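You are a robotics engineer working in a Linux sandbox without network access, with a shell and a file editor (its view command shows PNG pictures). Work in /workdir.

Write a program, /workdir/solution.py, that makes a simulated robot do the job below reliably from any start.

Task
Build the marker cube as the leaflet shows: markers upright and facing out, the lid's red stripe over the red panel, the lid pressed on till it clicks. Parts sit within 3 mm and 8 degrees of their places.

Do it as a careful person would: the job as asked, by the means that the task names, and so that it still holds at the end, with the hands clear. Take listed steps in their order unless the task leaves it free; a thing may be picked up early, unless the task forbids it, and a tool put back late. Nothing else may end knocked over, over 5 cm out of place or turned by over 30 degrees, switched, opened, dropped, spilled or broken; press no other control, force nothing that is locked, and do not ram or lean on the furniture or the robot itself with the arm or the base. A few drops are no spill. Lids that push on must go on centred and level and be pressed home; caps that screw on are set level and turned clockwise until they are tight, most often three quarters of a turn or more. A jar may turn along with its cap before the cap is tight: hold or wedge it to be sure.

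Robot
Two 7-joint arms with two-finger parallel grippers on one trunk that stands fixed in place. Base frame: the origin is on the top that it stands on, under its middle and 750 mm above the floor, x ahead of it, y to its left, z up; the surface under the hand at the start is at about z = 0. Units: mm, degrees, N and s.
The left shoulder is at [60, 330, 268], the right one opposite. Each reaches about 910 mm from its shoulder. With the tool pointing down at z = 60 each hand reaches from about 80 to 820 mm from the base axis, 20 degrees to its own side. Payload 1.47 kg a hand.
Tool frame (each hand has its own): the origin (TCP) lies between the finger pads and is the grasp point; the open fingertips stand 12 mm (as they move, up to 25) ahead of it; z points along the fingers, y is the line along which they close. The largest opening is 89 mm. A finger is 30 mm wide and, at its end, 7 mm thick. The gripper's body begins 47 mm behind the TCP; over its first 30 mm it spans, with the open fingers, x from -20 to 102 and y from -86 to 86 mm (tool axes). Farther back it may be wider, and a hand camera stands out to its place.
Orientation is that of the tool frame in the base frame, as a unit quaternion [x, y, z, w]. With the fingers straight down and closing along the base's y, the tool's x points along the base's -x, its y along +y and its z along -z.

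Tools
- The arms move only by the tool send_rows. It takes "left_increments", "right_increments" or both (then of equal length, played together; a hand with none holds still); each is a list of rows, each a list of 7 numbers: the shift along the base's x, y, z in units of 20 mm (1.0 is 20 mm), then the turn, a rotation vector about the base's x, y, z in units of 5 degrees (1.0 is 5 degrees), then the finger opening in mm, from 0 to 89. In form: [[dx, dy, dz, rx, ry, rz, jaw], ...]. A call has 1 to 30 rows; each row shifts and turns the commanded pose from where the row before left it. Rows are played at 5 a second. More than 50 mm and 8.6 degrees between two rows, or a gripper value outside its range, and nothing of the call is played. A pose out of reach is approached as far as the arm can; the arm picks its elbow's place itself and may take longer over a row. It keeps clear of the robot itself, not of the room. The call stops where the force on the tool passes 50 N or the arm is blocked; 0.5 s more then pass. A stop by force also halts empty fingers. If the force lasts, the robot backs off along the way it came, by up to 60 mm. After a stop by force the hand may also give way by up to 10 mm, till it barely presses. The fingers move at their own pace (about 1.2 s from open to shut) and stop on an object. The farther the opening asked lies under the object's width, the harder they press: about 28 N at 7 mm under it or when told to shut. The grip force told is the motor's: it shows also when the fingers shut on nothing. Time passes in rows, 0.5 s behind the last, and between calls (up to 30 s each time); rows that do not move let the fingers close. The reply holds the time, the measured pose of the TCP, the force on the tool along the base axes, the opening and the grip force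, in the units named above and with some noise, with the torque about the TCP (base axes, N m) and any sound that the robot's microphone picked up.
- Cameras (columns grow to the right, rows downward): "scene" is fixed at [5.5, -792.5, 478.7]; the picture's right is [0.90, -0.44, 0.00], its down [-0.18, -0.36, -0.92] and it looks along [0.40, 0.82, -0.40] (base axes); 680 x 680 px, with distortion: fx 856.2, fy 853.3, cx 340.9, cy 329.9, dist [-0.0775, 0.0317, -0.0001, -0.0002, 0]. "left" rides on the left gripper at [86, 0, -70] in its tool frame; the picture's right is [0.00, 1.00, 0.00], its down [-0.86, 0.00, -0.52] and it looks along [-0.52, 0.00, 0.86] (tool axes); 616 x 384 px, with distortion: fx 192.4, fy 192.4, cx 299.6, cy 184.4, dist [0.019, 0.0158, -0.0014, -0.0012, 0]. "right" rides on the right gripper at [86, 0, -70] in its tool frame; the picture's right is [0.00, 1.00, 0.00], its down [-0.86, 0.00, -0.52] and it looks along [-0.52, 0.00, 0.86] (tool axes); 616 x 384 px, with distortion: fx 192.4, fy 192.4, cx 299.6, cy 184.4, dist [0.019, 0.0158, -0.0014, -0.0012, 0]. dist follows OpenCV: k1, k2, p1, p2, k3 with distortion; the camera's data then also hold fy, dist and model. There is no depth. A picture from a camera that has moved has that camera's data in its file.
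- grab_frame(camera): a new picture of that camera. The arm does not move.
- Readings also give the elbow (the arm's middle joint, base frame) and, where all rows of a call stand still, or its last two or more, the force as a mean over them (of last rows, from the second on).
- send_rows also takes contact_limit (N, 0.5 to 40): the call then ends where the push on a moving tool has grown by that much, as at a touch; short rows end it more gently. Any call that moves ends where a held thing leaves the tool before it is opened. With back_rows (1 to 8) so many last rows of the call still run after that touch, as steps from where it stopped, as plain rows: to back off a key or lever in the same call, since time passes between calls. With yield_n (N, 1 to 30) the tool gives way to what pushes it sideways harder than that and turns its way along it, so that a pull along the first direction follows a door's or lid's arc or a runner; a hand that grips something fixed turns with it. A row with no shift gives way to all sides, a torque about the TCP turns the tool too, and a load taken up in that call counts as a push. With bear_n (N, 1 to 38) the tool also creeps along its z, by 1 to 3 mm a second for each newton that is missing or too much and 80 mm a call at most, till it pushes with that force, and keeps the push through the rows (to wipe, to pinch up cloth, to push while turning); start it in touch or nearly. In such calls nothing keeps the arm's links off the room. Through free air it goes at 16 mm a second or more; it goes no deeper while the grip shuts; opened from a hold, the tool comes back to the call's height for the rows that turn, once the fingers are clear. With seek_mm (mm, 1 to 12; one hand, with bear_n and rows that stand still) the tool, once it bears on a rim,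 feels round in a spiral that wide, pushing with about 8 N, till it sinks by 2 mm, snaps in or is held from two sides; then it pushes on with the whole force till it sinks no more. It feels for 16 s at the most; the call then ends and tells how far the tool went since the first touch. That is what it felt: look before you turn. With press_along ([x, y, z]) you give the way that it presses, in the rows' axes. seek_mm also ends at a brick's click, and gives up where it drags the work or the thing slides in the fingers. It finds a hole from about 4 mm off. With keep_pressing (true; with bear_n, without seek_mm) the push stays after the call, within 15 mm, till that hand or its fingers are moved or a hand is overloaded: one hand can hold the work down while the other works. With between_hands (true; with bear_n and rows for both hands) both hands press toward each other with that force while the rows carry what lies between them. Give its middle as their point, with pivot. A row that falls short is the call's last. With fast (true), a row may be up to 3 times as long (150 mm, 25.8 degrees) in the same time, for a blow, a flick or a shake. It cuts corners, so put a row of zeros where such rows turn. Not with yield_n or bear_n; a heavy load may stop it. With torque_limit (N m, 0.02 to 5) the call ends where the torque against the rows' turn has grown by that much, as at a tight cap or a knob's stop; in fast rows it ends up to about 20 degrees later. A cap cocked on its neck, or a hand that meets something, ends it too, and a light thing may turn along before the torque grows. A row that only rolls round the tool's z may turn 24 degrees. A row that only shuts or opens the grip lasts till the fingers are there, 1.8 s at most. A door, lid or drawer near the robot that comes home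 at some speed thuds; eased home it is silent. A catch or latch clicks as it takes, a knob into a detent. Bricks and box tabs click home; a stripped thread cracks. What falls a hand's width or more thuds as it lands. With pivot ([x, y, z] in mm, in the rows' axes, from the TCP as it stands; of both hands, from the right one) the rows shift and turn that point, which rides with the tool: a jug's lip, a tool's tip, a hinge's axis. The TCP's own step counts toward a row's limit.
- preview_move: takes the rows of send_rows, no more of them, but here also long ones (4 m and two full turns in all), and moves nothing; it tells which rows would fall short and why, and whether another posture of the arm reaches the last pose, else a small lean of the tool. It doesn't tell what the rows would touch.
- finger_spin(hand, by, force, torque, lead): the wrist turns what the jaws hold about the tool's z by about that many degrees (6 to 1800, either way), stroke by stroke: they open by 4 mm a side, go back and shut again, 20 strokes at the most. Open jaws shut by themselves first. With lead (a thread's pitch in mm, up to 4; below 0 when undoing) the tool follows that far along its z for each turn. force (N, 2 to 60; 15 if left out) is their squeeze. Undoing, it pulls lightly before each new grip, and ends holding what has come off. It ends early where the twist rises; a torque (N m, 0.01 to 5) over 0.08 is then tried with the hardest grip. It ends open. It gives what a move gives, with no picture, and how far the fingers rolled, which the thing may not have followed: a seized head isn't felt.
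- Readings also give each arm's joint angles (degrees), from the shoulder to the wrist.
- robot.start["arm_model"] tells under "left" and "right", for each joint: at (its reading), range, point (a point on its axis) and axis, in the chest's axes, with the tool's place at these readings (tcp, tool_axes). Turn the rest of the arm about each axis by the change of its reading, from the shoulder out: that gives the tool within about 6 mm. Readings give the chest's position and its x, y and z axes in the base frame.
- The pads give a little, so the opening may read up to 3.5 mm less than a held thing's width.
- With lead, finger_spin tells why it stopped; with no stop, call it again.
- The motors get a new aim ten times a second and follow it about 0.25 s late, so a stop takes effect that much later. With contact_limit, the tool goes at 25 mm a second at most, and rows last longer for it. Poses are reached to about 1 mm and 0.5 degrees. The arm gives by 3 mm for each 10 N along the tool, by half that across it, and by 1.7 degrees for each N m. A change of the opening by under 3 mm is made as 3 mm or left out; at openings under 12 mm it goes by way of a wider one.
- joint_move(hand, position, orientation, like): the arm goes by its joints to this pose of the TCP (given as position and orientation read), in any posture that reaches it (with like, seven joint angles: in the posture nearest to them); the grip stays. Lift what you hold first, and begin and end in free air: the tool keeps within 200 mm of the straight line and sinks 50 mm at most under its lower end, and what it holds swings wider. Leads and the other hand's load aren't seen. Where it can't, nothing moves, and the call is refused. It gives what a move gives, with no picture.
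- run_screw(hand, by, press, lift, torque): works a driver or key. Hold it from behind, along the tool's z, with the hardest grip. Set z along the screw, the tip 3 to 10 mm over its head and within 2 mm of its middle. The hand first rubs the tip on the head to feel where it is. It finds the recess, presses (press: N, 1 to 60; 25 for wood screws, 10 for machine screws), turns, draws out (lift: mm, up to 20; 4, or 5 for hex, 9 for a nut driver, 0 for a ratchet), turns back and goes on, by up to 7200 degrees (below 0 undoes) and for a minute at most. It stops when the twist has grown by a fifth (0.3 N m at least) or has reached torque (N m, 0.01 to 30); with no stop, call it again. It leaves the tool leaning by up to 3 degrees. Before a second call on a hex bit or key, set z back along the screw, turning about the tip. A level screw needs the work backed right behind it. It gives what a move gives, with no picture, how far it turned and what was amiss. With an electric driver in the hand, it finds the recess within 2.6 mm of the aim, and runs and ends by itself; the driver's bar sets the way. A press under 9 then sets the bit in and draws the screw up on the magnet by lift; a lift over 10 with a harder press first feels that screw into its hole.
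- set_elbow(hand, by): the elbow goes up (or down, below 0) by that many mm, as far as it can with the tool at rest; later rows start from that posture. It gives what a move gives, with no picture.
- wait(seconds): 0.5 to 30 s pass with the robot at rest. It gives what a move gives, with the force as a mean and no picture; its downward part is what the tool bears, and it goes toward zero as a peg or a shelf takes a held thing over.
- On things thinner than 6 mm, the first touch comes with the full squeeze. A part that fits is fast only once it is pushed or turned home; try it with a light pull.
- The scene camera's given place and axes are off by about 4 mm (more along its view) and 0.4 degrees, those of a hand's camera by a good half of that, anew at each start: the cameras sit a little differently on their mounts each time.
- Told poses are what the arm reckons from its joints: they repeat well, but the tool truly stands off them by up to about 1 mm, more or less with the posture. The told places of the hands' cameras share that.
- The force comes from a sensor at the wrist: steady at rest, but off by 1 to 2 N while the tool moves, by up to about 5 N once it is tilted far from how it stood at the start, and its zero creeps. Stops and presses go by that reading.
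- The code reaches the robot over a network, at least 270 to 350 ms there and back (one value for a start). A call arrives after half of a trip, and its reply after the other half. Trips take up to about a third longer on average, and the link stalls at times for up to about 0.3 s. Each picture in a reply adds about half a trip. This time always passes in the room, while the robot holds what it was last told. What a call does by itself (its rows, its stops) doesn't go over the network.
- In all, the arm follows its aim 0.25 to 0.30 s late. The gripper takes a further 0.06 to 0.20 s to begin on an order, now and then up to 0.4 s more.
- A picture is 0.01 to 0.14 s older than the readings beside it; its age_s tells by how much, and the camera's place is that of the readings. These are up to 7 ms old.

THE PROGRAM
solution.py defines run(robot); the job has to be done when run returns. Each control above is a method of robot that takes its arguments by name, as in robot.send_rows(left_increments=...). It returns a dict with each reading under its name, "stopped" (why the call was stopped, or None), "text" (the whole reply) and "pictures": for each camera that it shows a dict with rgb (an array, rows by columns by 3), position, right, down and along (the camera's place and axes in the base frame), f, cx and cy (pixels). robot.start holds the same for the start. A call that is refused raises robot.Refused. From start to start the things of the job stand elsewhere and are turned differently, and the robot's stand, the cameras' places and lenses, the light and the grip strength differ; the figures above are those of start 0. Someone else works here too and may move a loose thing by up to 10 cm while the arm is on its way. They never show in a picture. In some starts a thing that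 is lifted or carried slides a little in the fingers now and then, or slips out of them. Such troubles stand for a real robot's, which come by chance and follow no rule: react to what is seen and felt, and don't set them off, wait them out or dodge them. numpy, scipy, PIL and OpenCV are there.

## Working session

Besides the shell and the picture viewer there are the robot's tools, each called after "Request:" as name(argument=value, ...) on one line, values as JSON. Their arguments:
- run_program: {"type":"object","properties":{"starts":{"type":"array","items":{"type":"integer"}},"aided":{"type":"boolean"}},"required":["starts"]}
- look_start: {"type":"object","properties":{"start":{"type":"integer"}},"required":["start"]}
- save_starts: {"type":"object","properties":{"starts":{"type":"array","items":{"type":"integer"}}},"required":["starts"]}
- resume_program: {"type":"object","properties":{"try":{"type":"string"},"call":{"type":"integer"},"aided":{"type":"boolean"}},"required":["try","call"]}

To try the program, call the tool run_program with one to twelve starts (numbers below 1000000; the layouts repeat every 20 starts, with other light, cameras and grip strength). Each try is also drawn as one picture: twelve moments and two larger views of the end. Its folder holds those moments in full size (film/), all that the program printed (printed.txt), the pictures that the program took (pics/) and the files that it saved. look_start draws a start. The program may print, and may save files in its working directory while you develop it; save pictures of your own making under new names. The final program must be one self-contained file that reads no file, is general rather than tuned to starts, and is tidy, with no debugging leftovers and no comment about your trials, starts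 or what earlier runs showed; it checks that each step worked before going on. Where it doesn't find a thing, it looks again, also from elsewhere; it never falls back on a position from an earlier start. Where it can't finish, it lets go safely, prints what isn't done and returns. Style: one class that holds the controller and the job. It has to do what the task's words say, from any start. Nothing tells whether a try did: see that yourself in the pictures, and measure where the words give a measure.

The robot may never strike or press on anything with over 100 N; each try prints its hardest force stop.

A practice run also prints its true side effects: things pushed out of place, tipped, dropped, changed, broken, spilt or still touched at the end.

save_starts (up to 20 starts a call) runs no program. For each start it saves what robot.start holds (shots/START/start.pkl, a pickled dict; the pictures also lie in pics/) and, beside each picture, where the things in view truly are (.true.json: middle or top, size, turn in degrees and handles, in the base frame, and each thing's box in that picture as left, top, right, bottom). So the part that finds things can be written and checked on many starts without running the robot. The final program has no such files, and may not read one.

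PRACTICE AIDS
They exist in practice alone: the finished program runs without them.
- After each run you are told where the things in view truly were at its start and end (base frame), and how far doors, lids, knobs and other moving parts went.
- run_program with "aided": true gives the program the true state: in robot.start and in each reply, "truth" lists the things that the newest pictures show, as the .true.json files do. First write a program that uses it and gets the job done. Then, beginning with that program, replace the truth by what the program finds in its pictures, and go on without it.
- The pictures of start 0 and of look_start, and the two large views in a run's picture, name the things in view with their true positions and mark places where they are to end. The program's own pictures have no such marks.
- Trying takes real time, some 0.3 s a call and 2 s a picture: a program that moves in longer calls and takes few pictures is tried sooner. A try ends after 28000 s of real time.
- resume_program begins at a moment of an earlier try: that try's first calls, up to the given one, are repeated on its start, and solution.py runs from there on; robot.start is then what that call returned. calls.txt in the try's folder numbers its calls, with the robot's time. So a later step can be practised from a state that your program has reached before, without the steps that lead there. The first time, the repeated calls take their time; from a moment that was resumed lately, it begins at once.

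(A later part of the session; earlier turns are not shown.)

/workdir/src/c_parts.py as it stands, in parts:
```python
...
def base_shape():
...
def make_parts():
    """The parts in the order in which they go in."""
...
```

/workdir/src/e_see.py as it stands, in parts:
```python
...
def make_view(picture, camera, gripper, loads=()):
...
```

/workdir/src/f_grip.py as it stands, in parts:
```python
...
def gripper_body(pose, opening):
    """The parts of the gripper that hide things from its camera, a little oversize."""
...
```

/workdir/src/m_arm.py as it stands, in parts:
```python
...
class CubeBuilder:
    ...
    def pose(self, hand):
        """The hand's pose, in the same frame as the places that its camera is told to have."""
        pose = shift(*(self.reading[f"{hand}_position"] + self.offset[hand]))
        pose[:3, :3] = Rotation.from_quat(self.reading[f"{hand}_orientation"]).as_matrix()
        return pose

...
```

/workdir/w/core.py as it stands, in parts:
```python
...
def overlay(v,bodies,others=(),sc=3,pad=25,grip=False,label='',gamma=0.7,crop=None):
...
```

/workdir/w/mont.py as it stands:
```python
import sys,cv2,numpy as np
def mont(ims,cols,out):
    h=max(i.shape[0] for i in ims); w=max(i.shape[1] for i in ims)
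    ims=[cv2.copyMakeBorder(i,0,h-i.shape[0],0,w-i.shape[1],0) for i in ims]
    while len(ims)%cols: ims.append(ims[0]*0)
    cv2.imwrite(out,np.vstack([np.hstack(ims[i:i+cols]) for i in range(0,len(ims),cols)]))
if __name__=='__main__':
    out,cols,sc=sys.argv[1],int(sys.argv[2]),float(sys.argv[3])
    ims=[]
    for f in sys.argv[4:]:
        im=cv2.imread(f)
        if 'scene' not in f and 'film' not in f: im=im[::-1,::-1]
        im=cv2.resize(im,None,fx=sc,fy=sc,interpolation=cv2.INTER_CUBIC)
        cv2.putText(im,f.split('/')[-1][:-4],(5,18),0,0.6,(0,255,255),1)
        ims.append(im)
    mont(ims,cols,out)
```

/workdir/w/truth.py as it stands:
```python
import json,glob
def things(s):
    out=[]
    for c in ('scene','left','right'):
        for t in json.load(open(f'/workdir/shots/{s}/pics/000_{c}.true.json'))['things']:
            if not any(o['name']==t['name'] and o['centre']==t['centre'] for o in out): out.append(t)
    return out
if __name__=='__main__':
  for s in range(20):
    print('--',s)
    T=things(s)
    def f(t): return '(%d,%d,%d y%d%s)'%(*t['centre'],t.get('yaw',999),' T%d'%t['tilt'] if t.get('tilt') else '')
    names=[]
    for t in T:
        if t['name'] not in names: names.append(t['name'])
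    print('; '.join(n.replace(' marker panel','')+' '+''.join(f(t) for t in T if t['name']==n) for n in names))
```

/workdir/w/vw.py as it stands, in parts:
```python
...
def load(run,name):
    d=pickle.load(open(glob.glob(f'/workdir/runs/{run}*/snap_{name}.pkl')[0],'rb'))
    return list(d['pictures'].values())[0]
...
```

```bash
cd /workdir; cat w/sum.py w/sl.sh w/lv.py w/core.py w/x7.py; ls runs; python w/truth.py | head -80
```

```text
import sys,glob,re
for d in sorted(glob.glob(f'/workdir/runs/{sys.argv[1]}*')):
    try: L=open(d+'/log.txt').read().split('\n')
    except FileNotFoundError: print(d,'no log'); continue
    o=[]; view=0; call=0; ins=None
    for l in L:
        if l.startswith('  view'): view=int(l.split()[1])
        m=re.match(r'  mv(\d+)',l)
        if m: call=int(m.group(1))
        if l.startswith('TROUBLE'): o.append('\n   c%d v%d %s'%(call,view,l[8:]))
        if l.startswith('INSERT'): ins=re.search(r' (\d+) height (\S+)',l).groups()
        if l.startswith('check'):
            q=re.search(r'whole (\S+) .* part (\S+) ',l).groups()
            o.append(' %s%s%s'%(l[6:8],'#'+ins[0] if ins[0]!='0' else '','(q%s/%s)'%q if float(q[0])<.6 or float(q[1])<.5 else ''))
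        if l.startswith('spot') and 'None' in l: o.append(' [%s]'%l)
        if l.startswith('calibrate') and float(l.split()[-1])<.93: o.append(' [cal %s]'%l.split()[-1])
    pr=open(d+'/printed.txt').read().strip().split('\n')[-1][:110] if glob.glob(d+'/printed.txt') else ''
    print(d.split('/')[-1],'c%d v%d'%(call,view),''.join(o),'=>',pr)
#!/bin/bash
# short log
sed -E "s/ F \[[^]]*\]//; s/  +/ /g; s/; the comm.*//; s/\{'contact_limit': ([0-9.]+)\}/c\1/; s/stopped in row [0-9]+ \([a-z ]*\): the force on the tool changed by as much as was asked/TOUCH/; s/, /,/g" "$@"
from core import *
def lv(run,n):
    d=pickle.load(open(glob.glob(f'/workdir/runs/{run}*/v{n:03d}.pkl')[0],'rb'))
    v=make_view(d['picture'],d['camera'],gripper_body(d['tool'],d['opening'])); v.d=d; return v
def pic(run,n,crop=None,sc=1,gamma=.65):
    d=pickle.load(open(glob.glob(f'/workdir/runs/{run}*/v{n:03d}.pkl')[0],'rb'))
    return show(d['picture'],crop,sc,gamma,str(n))
if __name__=='__main__':
    run,cols,sc=sys.argv[1],int(sys.argv[2]),float(sys.argv[3]); crop=None if sys.argv[4]=='-' else tuple(map(int,sys.argv[4].split(',')))
    mont([pic(run,int(n),crop,sc) for n in sys.argv[5:]],cols,'/tmp/a.png')
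import glob
for _f in sorted(glob.glob('/workdir/src/[a-h]_*.py')): exec(compile(open(_f).read(),_f,'exec'))
import sys
from vw import load, show, mont
from truth import things
def cam_of(p):
    T=np.eye(4); T[:3,:3]=Rotation.from_matrix(np.array([p['right'],p['down'],p['along']]).T).as_matrix(); T[:3,3]=p['position']; return T
def rawview(p): return SimpleNamespace(rgb=p['rgb'].astype(np.float32),camera=cam_of(p),focal=np.array([p['f'],p['fy']]),centre=np.array([p['cx'],p['cy']]),dist=np.array(p['dist']))
_T={}
def truth_bodies(s):
    out=[]
    T=list(things(s%20))
    if s%20==0: T.append(dict(name='steel weight',centre=[157,207,28],yaw=0,tilt=0))
    if s%20==3: T.append(dict(name='blue marker panel',centre=[210,-208,45],yaw=-90,tilt=0))
    for t in T:
        n=t['name']
        if 'yaw' not in t: continue
        P=shift(*t['centre'])@turn(z=t['yaw'])
        if n not in _T:
            if n=='cube base': _T[n]=base_shape()
            elif 'weight' in n: _T[n]=weight_shape(YELLOW if 'brass' in n else DARK)
            elif 'post' in n: _T[n]=post_shape()
            elif 'panel' in n: _T[n]=panel_shape(dict(red=RED,green=GREEN,blue=BLUE,yellow=YELLOW)[n.split()[0]])
            elif n=='cube lid': _T[n]=lid_shape()
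            else: continue
        sh=_T[n]
        if t['tilt']==90: P=P@turn(x=90)
        out.append(SimpleNamespace(name=n,shape=sh,pose=P@shift(z=-sh.high[2]/2),tilt=t['tilt']))
    return out
import pickle
def mount_of(start,h):
    T=np.eye(4); T[:3,:3]=Rotation.from_quat(start[h+'_orientation']).as_matrix(); T[:3,3]=start[h+'_position']
    return inverse(T)@cam_of(start['pictures'][h])
def mkview(p,mount,opening=89,corr=np.eye(4)):
    c=cam_of(p); v=make_view(p,c@corr,gripper_body(c@inverse(mount),opening)); v.told=c; return v
def overlay(v,bodies,others=(),sc=3,pad=25,grip=False,label='',gamma=0.7,crop=None):
    im=(255*(v.rgb[:,:,::-1]/255.)**gamma).astype(np.uint8)
    if grip:
        yy,xx=np.mgrid[:384,:616]; d,c,o=cast([v.gripper],v.camera[:3,3],pixel_rays(v,np.stack([xx,yy],-1)))
        im[(o==0).reshape(384,616),2]=150
    im=cv2.resize(im,None,fx=sc,fy=sc,interpolation=cv2.INTER_CUBIC); allp=[]
    for b in bodies:
        e=outline(v,b,[o for o in list(bodies)+list(others) if o is not b])
        if not len(e.local): continue
        px=project(v,apply(b.pose,e.local)); match_edges(e,px,1.5); er=edge_errors(e,b.pose); allp.append(px)
        for p,w,r in zip(px,e.weight,er): cv2.circle(im,tuple(((p+.5)*sc-.5).round().astype(int).tolist()),1,(0,255,0) if w>.2 and abs(r)<1 else (255,0,255),-1)
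    if crop is not None: lo,hi=np.array(crop[:2]),np.array(crop[2:])
    elif allp and not grip: a=np.vstack(allp); lo=np.maximum(a.min(0)-pad,0); hi=a.max(0)+pad
    else: lo,hi=np.array([0,0]),np.array([616,384])
    im=im[int(lo[1]*sc):int(hi[1]*sc),int(lo[0]*sc):int(hi[0]*sc)][::-1,::-1].copy()
    cv2.putText(im,label,(3,14),0,0.5,(0,255,255),1); return im
np.set_printoptions(precision=2,suppress=True,linewidth=200)
def run(robot):
    s=CubeBuilder(Counting(robot)); s.jaw['left']=4.; h='left'
    R=s.pose(h); R[:3,3]=0; c=np.array([302.2,-87.5,0])
    for dx,dy,f in ((1,0,8),(0,1.2,8),(-1.5,0,8),(1,-1.5,8),(2,2,8),(0,-1.2,4),(-1.2,1,4),(1.5,0,4)):
        s.move(h,raised(s.pose(h),79-s.pose(h)[2,3])); g=shift(*c)@shift(dx,dy,0)@R
        s.move(h,raised(g,76)); s.move(h,raised(g,62),contact_limit=4,pace=4); p0=s.pose(h)[:3,3]; t=s.reading['time']
        s.play(h,[[0]*6+[4.]],bear_n=f,seek_mm=3)
        print((dx,dy,f),(p0-c).round(1),(s.pose(h)[:3,3]-c).round(1),s.reading['left_ft_force'],round(s.reading['time']-t),s.reading['stopped'])
    print(s.reading['text'][-500:])
002_start0
003_start0
004_start0
004_start14
004_start15
004_start25
004_start3
004_start50
004_start6
004_start9
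005_start1
006_start1
007_start1
008_start1
008_start11
008_start2
008_start21
009_start8
010_start8
011_start2
012_start100
012_start103
012_start104
012_start105
012_start109
012_start110
012_start112
012_start113
012_start117
012_start118
013_start201
013_start203
013_start204
013_start206
013_start208
013_start219
014_start201
-- 0
cube base (295,31,51 y144); brass weight (371,292,28 y-125)(340,448,11 y172 T90); corner post (329,386,48 y-98)(321,330,48 y-98)(313,275,48 y-98)(305,220,48 y-98); red (320,-308,45 y-90); blue (210,-308,45 y-90); green (375,-308,45 y-90); yellow (265,-308,45 y-90); cube lid (258,-161,19 y-1); leaflet (525,50,133 y-90); kitting board (290,-240,11 y-90)(257,311,10 y-98); small white box (481,451,34 y-90)
-- 1
cube base (283,-71,51 y93); brass weight (354,236,28 y-71)(319,295,28 y-126); steel weight (226,175,28 y-67); corner post (400,374,48 y-90)(400,318,48 y-90)(400,262,48 y-90)(400,206,48 y-90); red (370,-358,45 y-90); blue (260,-358,45 y-90); green (425,-358,45 y-90); yellow (315,-358,45 y-90); cube lid (308,-215,19 y-19); leaflet (575,0,133 y-90); kitting board (340,-290,11 y-90)(340,290,10 y-90)
-- 2
cube base (364,-50,51 y86); brass weight (437,236,28 y65)(327,284,28 y-31); steel weight (207,122,28 y-75); corner post (376,311,48 y-87)(379,255,48 y-87)(381,199,48 y-87)(384,143,48 y-87); red (370,-408,45 y-90); blue (260,-408,45 y-90); green (425,-408,45 y-90); yellow (315,-408,45 y-90); cube lid (333,-223,19 y83); leaflet (575,-50,133 y-90); kitting board (340,-340,11 y-90)(320,224,10 y-87)
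-- 3
cube base (320,174,51 y-82); brass weight (373,306,20 y-104)(325,586,11 y-176 T90); steel weight (214,394,28 y132); corner post (350,524,48 y-90)(350,468,48 y-90)(350,412,48 y-90)(350,356,48 y-90); red (320,-208,45 y-90); green (375,-208,45 y-90); yellow (265,-208,45 y-90); cube lid (301,-5,17 y-117 T5); leaflet (525,150,133 y-90); small white box (481,551,34 y-90); mailer box lid (740,53,75 y999); kitting board (290,440,10 y-90)
-- 4
cube base (375,35,51 y14); brass weight (363,352,28 y-11)(464,473,20 y40); steel weight (198,227,11 y-92 T90); corner post (400,424,48 y-90)(400,368,48 y-90)(400,312,48 y-90)(400,256,48 y-90); red (370,-308,45 y-90); blue (260,-308,45 y-90); green (425,-308,45 y-90); yellow (315,-308,45 y-90); cube lid (363,-138,19 y40); leaflet (575,50,133 y-90); kitting board (340,-240,11 y-90)(340,340,10 y-90)
-- 5
cube base (344,57,51 y-55); brass weight (336,234,28 y142)(341,431,28 y-99); steel weight (172,239,20 y103); corner post (400,424,48 y-90)(400,368,48 y-90)(400,312,48 y-90)(400,256,48 y-90); red (371,-316,45 y-88); blue (262,-320,45 y-88); green (426,-314,45 y-88); yellow (316,-318,45 y-88); cube lid (392,-114,17 y96 T7); leaflet (575,50,133 y-90); kitting board (339,-249,11 y-88)(340,340,10 y-90)
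-- 6
cube base (318,156,51 y124); brass weight (254,310,28 y68)(246,444,28 y-108); steel weight (162,296,28 y-102); corner post (345,480,48 y-93)(342,424,48 y-93)(339,368,48 y-93)(336,312,48 y-93); red (320,-258,45 y-90); blue (210,-258,45 y-90); green (375,-258,45 y-90); yellow (265,-258,45 y-90); cube lid (317,-74,19 y-40); leaflet (525,100,133 y-90); small white box (481,501,34 y-90); kitting board (281,399,10 y-93)
-- 7
cube base (313,78,51 y-20); brass weight (377,296,28 y15)(251,252,28 y-12); steel weight (197,239,28 y-151); corner post (349,403,48 y-99)(339,348,48 y-99)(330,293,48 y-99)(321,237,48 y-99); red (320,-308,45 y-90); blue (210,-308,45 y-90); green (375,-308,45 y-90); yellow (265,-308,45 y-90); cube lid (295,-156,19 y-134); leaflet (525,50,133 y-90); kitting board (276,330,10 y-99); small white box (481,451,34 y-90)
-- 8
cube base (331,71,51 y-25); brass weight (363,312,28 y-3)(297,482,11 y179 T90); steel weight (268,330,28 y-56); corner post (400,424,48 y-90)(400,368,48 y-90)(400,312,48 y-90)(400,256,48 y-90); red (370,-308,45 y-90); blue (260,-308,45 y-90); green (425,-308,45 y-90); yellow (315,-308,45 y-90); cube lid (316,-175,19 y104); kitting board (340,340,10 y-90)(340,-240,11 y-90); leaflet (575,50,133 y-90)
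-- 9
cube base (313,-95,51 y179); brass weight (438,266,28 y-48)(377,393,11 y-2 T90); steel weight (181,137,11 y-90 T90); corner post (400,324,48 y-90)(400,268,48 y-90)(400,212,48 y-90)(400,156,48 y-90); red (370,-408,45 y-90); blue (260,-408,45 y-90); green (425,-408,45 y-90); yellow (315,-408,45 y-90); cube lid (298,-277,19 y41); leaflet (575,-50,133 y-90); kitting board (340,-340,11 y-90)(340,240,10 y-90)
-- 10
cube base (363,27,51 y-83); brass weight (437,275,28 y14)(343,474,20 y106); steel weight (265,206,20 y25); corner post (400,424,48 y-90)(400,368,48 y-90)(400,312,48 y-90)(400,256,48 y-90); red (370,-308,45 y-90); blue (260,-308,45 y-90); green (425,-308,45 y-90); yellow (315,-308,45 y-90); cube lid (391,-118,18 y-177 T8); leaflet (575,50,133 y-90); kitting board (340,-240,11 y-90)(340,340,10 y-90)
-- 11
cube base (335,-38,51 y92); brass weight (285,412,28 y127)(443,299,28 y18); steel weight (267,287,28 y-108); corner post (392,391,48 y-90)(393,335,48 y-90)(393,279,48 y-90)(393,223,48 y-90); red (370,-358,45 y-90); blue (260,-358,45 y-90); green (425,-358,45 y-90); yellow (315,-358,45 y-90); cube lid (311,-199,19 y100); leaflet (575,0,133 y-90); kitting board (340,-290,11 y-90)(333,307,10 y-90)
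-- 12
cube base (392,97,51 y-112); brass weight (440,223,28 y129)(322,419,28 y-40); steel weight (184,221,11 y89 T90); corner post (402,404,48 y-92)(401,348,48 y-92)(399,292,48 y-92)(397,236,48 y-92); red (370,-308,45 y-90); blue (260,-308,45 y-90); green (425,-308,45 y-90); yellow (315,-308,45 y-90); cube lid (391,-175,19 y-175); leaflet (575,50,133 y-90); kitting board (340,322,10 y-92)(340,-240,11 y-90)
-- 13
cube base (392,80,51 y13); brass weight (441,369,28 y152)(292,226,28 y-150); steel weight (223,180,11 y2 T90); corner post (400,424,48 y-90)(400,368,48 y-90)(400,312,48 y-90)(400,256,48 y-90); red (370,-308,45 y-90); blue (260,-308,45 y-90); green (425,-308,45 y-90); yellow (315,-308,45 y-90); cube lid (306,-151,19 y86); kitting board (340,-240,11 y-90)(340,340,10 y-90); leaflet (575,50,133 y-90)
-- 14
cube base (311,-26,51 y112); brass weight (345,311,28 y-86)(444,414,28 y72); steel weight (178,254,11 y-92 T90); corner post (385,423,48 y-88)(386,368,48 y-88)(388,312,48 y-88)(390,256,48 y-88); red (370,-308,45 y-90); blue (260,-308,45 y-90); green (425,-308,45 y-90); yellow (315,-308,45 y-90); cube lid (400,-174,19 y3); leaflet (575,50,133 y-90); kitting board (327,338,10 y-88)(340,-240,11 y-90)
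-- 15
cube base (324,52,51 y27); brass weight (289,357,28 y-156)(285,449,28 y165); steel weight (157,264,20 y-123); corner post (400,424,48 y-90)(400,368,48 y-90)(400,312,48 y-90)(400,256,48 y-90); red (370,-308,45 y-90); blue (260,-308,45 y-90); green (425,-308,45 y-90); yellow (315,-308,45 y-90); cube lid (354,-128,19 y98); leaflet (575,50,133 y-90); kitting board (340,340,10 y-90); small white box (531,451,34 y-90)
-- 16
cube base (378,94,51 y78); brass weight (359,472,20 y-70)(449,371,28 y-102); steel weight (207,234,20 y72); corner post (400,424,48 y-90)(400,368,48 y-90)(400,312,48 y-90)(400,256,48 y-90); red (370,-308,45 y-90); blue (260,-308,45 y-90); green (425,-308,45 y-90); yellow (315,-308,45 y-90); cube lid (379,-147,19 y-46); kitting board (340,340,10 y-90); small white box (531,451,34 y-90); leaflet (575,50,133 y-90)
-- 17
cube base (320,-61,51 y-120); brass weight (310,325,28 y-175)(474,311,20 y-147); steel weight (271,404,28 y110); corner post (400,374,48 y-90)(400,318,48 y-90)(400,262,48 y-90)(400,206,48 y-90); red (370,-358,45 y-90); blue (260,-358,45 y-90); green (425,-358,45 y-90); yellow (315,-358,45 y-90); cube lid (350,-232,19 y-90); leaflet (575,0,133 y-90); kitting board (340,-290,11 y-90)(340,290,10 y-90)
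-- 18
cube base (323,55,51 y22); brass weight (305,223,28 y119)(427,186,11 y-2 T90); steel weight (272,323,28 y-14); corner post (400,424,48 y-90)(400,368,48 y-90)(400,312,48 y-90)(400,256,48 y-90); red (370,-308,45 y-90); blue (260,-308,45 y-90); green (425,-308,45 y-90); yellow (315,-308,45 y-90); cube lid (385,-156,19 y143); leaflet (575,50,133 y-90); kitting board (340,340,10 y-90)(340,-240,11 y-90)
-- 19
cube base (314,-26,51 y94); brass weight (310,249,28 y-164)(267,361,28 y89); steel weight (197,196,28 y-16); corner post (348,391,48 y-90)(348,335,48 y-90)(348,279,48 y-90)(348,223,48 y-90); red (320,-358,45 y-90); blue (210,-358,45 y-90); green (375,-358,45 y-90); yellow (265,-358,45 y-90); cube lid (256,-231,19 y116); leaflet (525,0,133 y-90); kitting board (290,-290,11 y-90)(288,307,10 y-90)
```

View /workdir/start0/pics/000_scene.png

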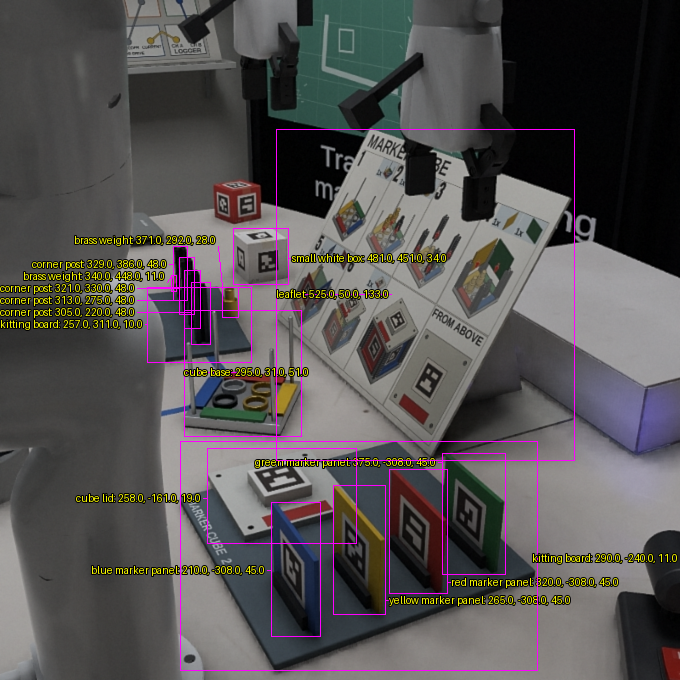

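```bash
cd /workdir && w/sl.sh runs/013_start204/log.txt | sed -E 's/ J \[[^]]*\]//' | awk '/====/{c++} c==1' | cut -c1-170 | head -50; cat w/vw.py
```

```text
==== brass weight
plans [(np.float64(0.9),'l',-179,0),(np.float64(1.5),'l',-194,0),(np.float64(5.1),'l',-209,-20),(np.float64(6.0),'l',-29,20)]
 mv40 l t118 [248.6 530.1 340. ] y-240 e [-0.8 -0.6 0.3 -0.4 0.2 -0.1] o 88.8 0.1 
 mv41 l t121 [298.8 350.6 146. ] y-178 e [ 0.3 -0.2 0.3 0.2 0.5 0.3] o 88.8 0.1 
 view 17 left
sight brass weight (364.60 351.09 7.91 y-9.0 t0.0) moved [ 0.5 -0.6 0.4 -0. 0. -10.3] q 0.5 0.54 41
plans [(np.float64(1.5),'l',-189,0),(np.float64(1.5),'l',-174,0),(np.float64(5.6),'l',-204,-20),(np.float64(5.7),'l',-219,-20)]
 mv43 l t124 [364.4 351.9 83.6] y-189 e [ 0.3 0.1 1.1 -0.4 -0.2 -0.3] o 28.0 0.0 
 view 18 left
sight brass weight (364.25 351.62 7.55 y-10.3 t0.0) moved [-0.3 0.5 -0.4 -0. 0. -1.3] q 0.7 0.76 100
 mv45 l t125 [363.2 352.5 75.5] y-190 e [-0.6 0.3 -0.8 0.2 -0.1 -0.1] o 28.0 0.0 
 mv46 l t127 [363.9 351.6 59.7] y-190 e [ 0.1 -0.6 0.4 -0.2 0.2 -0.1] o 28.0 0.1 c6 
 mv47 l t129 [364.6 352.1 59.8] y-190 e [ 0.8 -0.1 0.5 -0.1 0.2 -0.1] o 14.0 25.8 
 mv48 l t130 [363.9 351.9 79.3] y-190 e [-0.7 -0.2 -0.5 -0.1 0. 0. ] o 14.0 25.3 
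 mv49 l t134 [346.9 74.2 170.4] y-256 e [ 0. -0.2 0.1 -0.2 -0.2 0.2] o 14.0 25.6 
 view 19 left
load [-1.68 -0.13 0.68 0.02 -1.07 0. ] [1.0,1.0,1.0,0.07] 28
sight base (376.19 33.36 -0.00 y14.3 t0.0) moved [ 0.1 -0.1 -0. 0. 0. 0. ] q 0.9 0.99 568
 mv51 l t137 [362.6 11.3 83.6] y-256 e [-0.2 0.1 0.6 -0.1 -0.1 0.1] o 14.0 25.5 
 view 20 left
load [-1.67 -0.15 0.7 0.02 -1.06 0. ] [0.86,0.86,0.86,0.0] 14
sight base (376.25 33.45 0.40 y14.2 t0.0) moved [ 0.1 0.1 0.4 -0. -0. -0. ] q 0.85 0.99 925
 mv53 l t139 [362.6 11.7 79.5] y-256 e [-0.2 0.5 -1. 0.1 -0. 0.1] o 14.0 25.6 
 mv54 l t141 [362.9 11.2 72.4] y-255 e [ 0.1 0.1 8.4 -0. 0. 0.2] o 14.0 25.6 c6 TOUCH
INSERT brass weight 0 height 4.93 [-0.06 0.11]
 mv55 l t142 [362.6 10.9 79.4] y-256 e [-0.2 -0.2 -0.1 0. -0. -0.6] o 14.0 26.1 
 view 21 left
load [-1.68 -0.14 0.73 0.02 -1.07 0. ] [0.44,0.0,0.0,0.0] 16
sight base (376.48 33.69 -0.10 y14.1 t0.0) moved [ 0.2 0.2 -0.5 0. 0. -0.1] q 0.72 0.94 341
 mv57 l t144 [364. 11.5 72.6] y-256 e [1.2 0. 9.1 0. 0. 0. ] o 14.0 25.4 c6 TOUCH
INSERT brass weight 1 height 5.59 [0.26 1.14]
 mv58 l t145 [362.1 11.5 78.5] y-256 e [-0.7 0. -0.5 0. 0. 0. ] o 14.0 25.8 
 mv59 l t147 [362.6 10.7 72.4] y-256 e [-0.4 -0. 8.9 -0. 0.2 -0. ] o 14.0 25.9 c6 TOUCH
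INSERT brass weight 2 height 5.39 [ 0.68 -0.56]
 mv60 l t148 [363.6 10.9 78.7] y-256 e [ 0.4 0.2 -0.3 0. 0. 0. ] o 14.0 25.3 
 mv61 l t150 [363.8 10.7 72.6] y-256 e [ 0.1 -0.6 9.1 0. -0.2 0. ] o 14.0 25.4 c6 TOUCH
INSERT brass weight 3 height 5.59 [0.99 0.75]
 mv62 l t151 [363.2 11.8 78.9] y-256 e [-0.4 0.5 -0.1 0. 0. 0. ] o 14.0 25.5 
 mv63 l t153 [363.7 12. 71.9] y-256 e [ 0.3 -0. 8.4 -0. 0.2 0.1] o 14.0 25.4 c6 TOUCH
INSERT brass weight 4 height 4.89 [-0.31 0.82]
 mv64 l t154 [363.5 12.4 79.9] y-256 e [-0.1 0.3 0.9 0. -0.2 -0.1] o 14.0 25.6 
 mv65 l t156 [362.7 11.7 65.6] y-256 e [ 0.1 -0.6 2.1 0. 0. 0. ] o 14.0 25.4 c6 TOUCH
INSERT brass weight 5 height -1.41 [-0.25 -0.07]
 mv66 l t157 [362.7 11.7 65.5] y-256 e [ 0.1 -0.6 2. 0. 0. 0. ] o 28.0 0.1 
 mv67 l t159 [347.2 75.6 146.1] y-256 e [ 0.1 0.8 0.2 -0.2 -0. -0. ] o 28.0 0.0 
 view 22 left
check brass weight whole 0.87 [-0.3 -0.2 0.4 -0. -0. 0.1] part 0.0 0.0 4 [0. 0. 0. 0. 0. 0.]
TROUBLE brass weight it is not seen in its seat
import pickle,cv2,numpy as np,glob,sys
from mont import mont
def load(run,name):
    d=pickle.load(open(glob.glob(f'/workdir/runs/{run}*/snap_{name}.pkl')[0],'rb'))
    return list(d['pictures'].values())[0]
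def show(p,crop=None,sc=1.6,gamma=1.0,label='',flip=True):
    im=p['rgb'][:,:,::-1]
    if gamma!=1: im=(255*(im/255.)**gamma).astype(np.uint8)
    if flip: im=im[::-1,::-1]
    if crop: im=im[crop[1]:crop[3],crop[0]:crop[2]]
    im=cv2.resize(im,None,fx=sc,fy=sc,interpolation=cv2.INTER_CUBIC)
    cv2.putText(im,label,(5,18),0,0.6,(0,255,255),1)
    return im
```

```bash
cd /workdir/w && cat > ov.py <<'EOF'
# overlay of logged views: python ov.py run cols scale crop ids  (loads + bodies)
from core import *
SH={}
def shape_of(n):
    if not SH:
        SH['base']=base_shape()
        for p in make_parts(): SH[p.name]=p.shape
    return SH[n]
def getv(run,n):
    d=pickle.load(open(glob.glob(f'/workdir/runs/{run}*/v{n:03d}.pkl')[0],'rb'))
    loads=[SimpleNamespace(name=a,shape=shape_of(a),pose=p) for a,p in d['loads']]
    v=make_view(d['picture'],d['camera'],gripper_body(d['tool'],d['opening'])); v.d=d
    bodies=[SimpleNamespace(name=a,shape=shape_of(a),pose=p) for a,p,m in d['bodies'] if p is not None and not any(a==l.name and np.linalg.norm(p[:3,3]-l.pose[:3,3])<12 for l in loads)]
    return v,loads,bodies
if __name__=='__main__':
    run,cols,sc=sys.argv[1],int(sys.argv[2]),float(sys.argv[3]); crop=None if sys.argv[4]=='-' else tuple(map(int,sys.argv[4].split(',')))
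    ims=[]
    for n in sys.argv[5:]:
        v,loads,bodies=getv(run,int(n)); ims.append(overlay(v,loads or bodies,bodies if loads else (),sc=sc,crop=crop,label=n))
    mont(ims,cols,'/tmp/a.png')
EOF
python ov.py 013_start204 4 3 250,110,350,230 19 20 21 22
```

```text
(no output)
```

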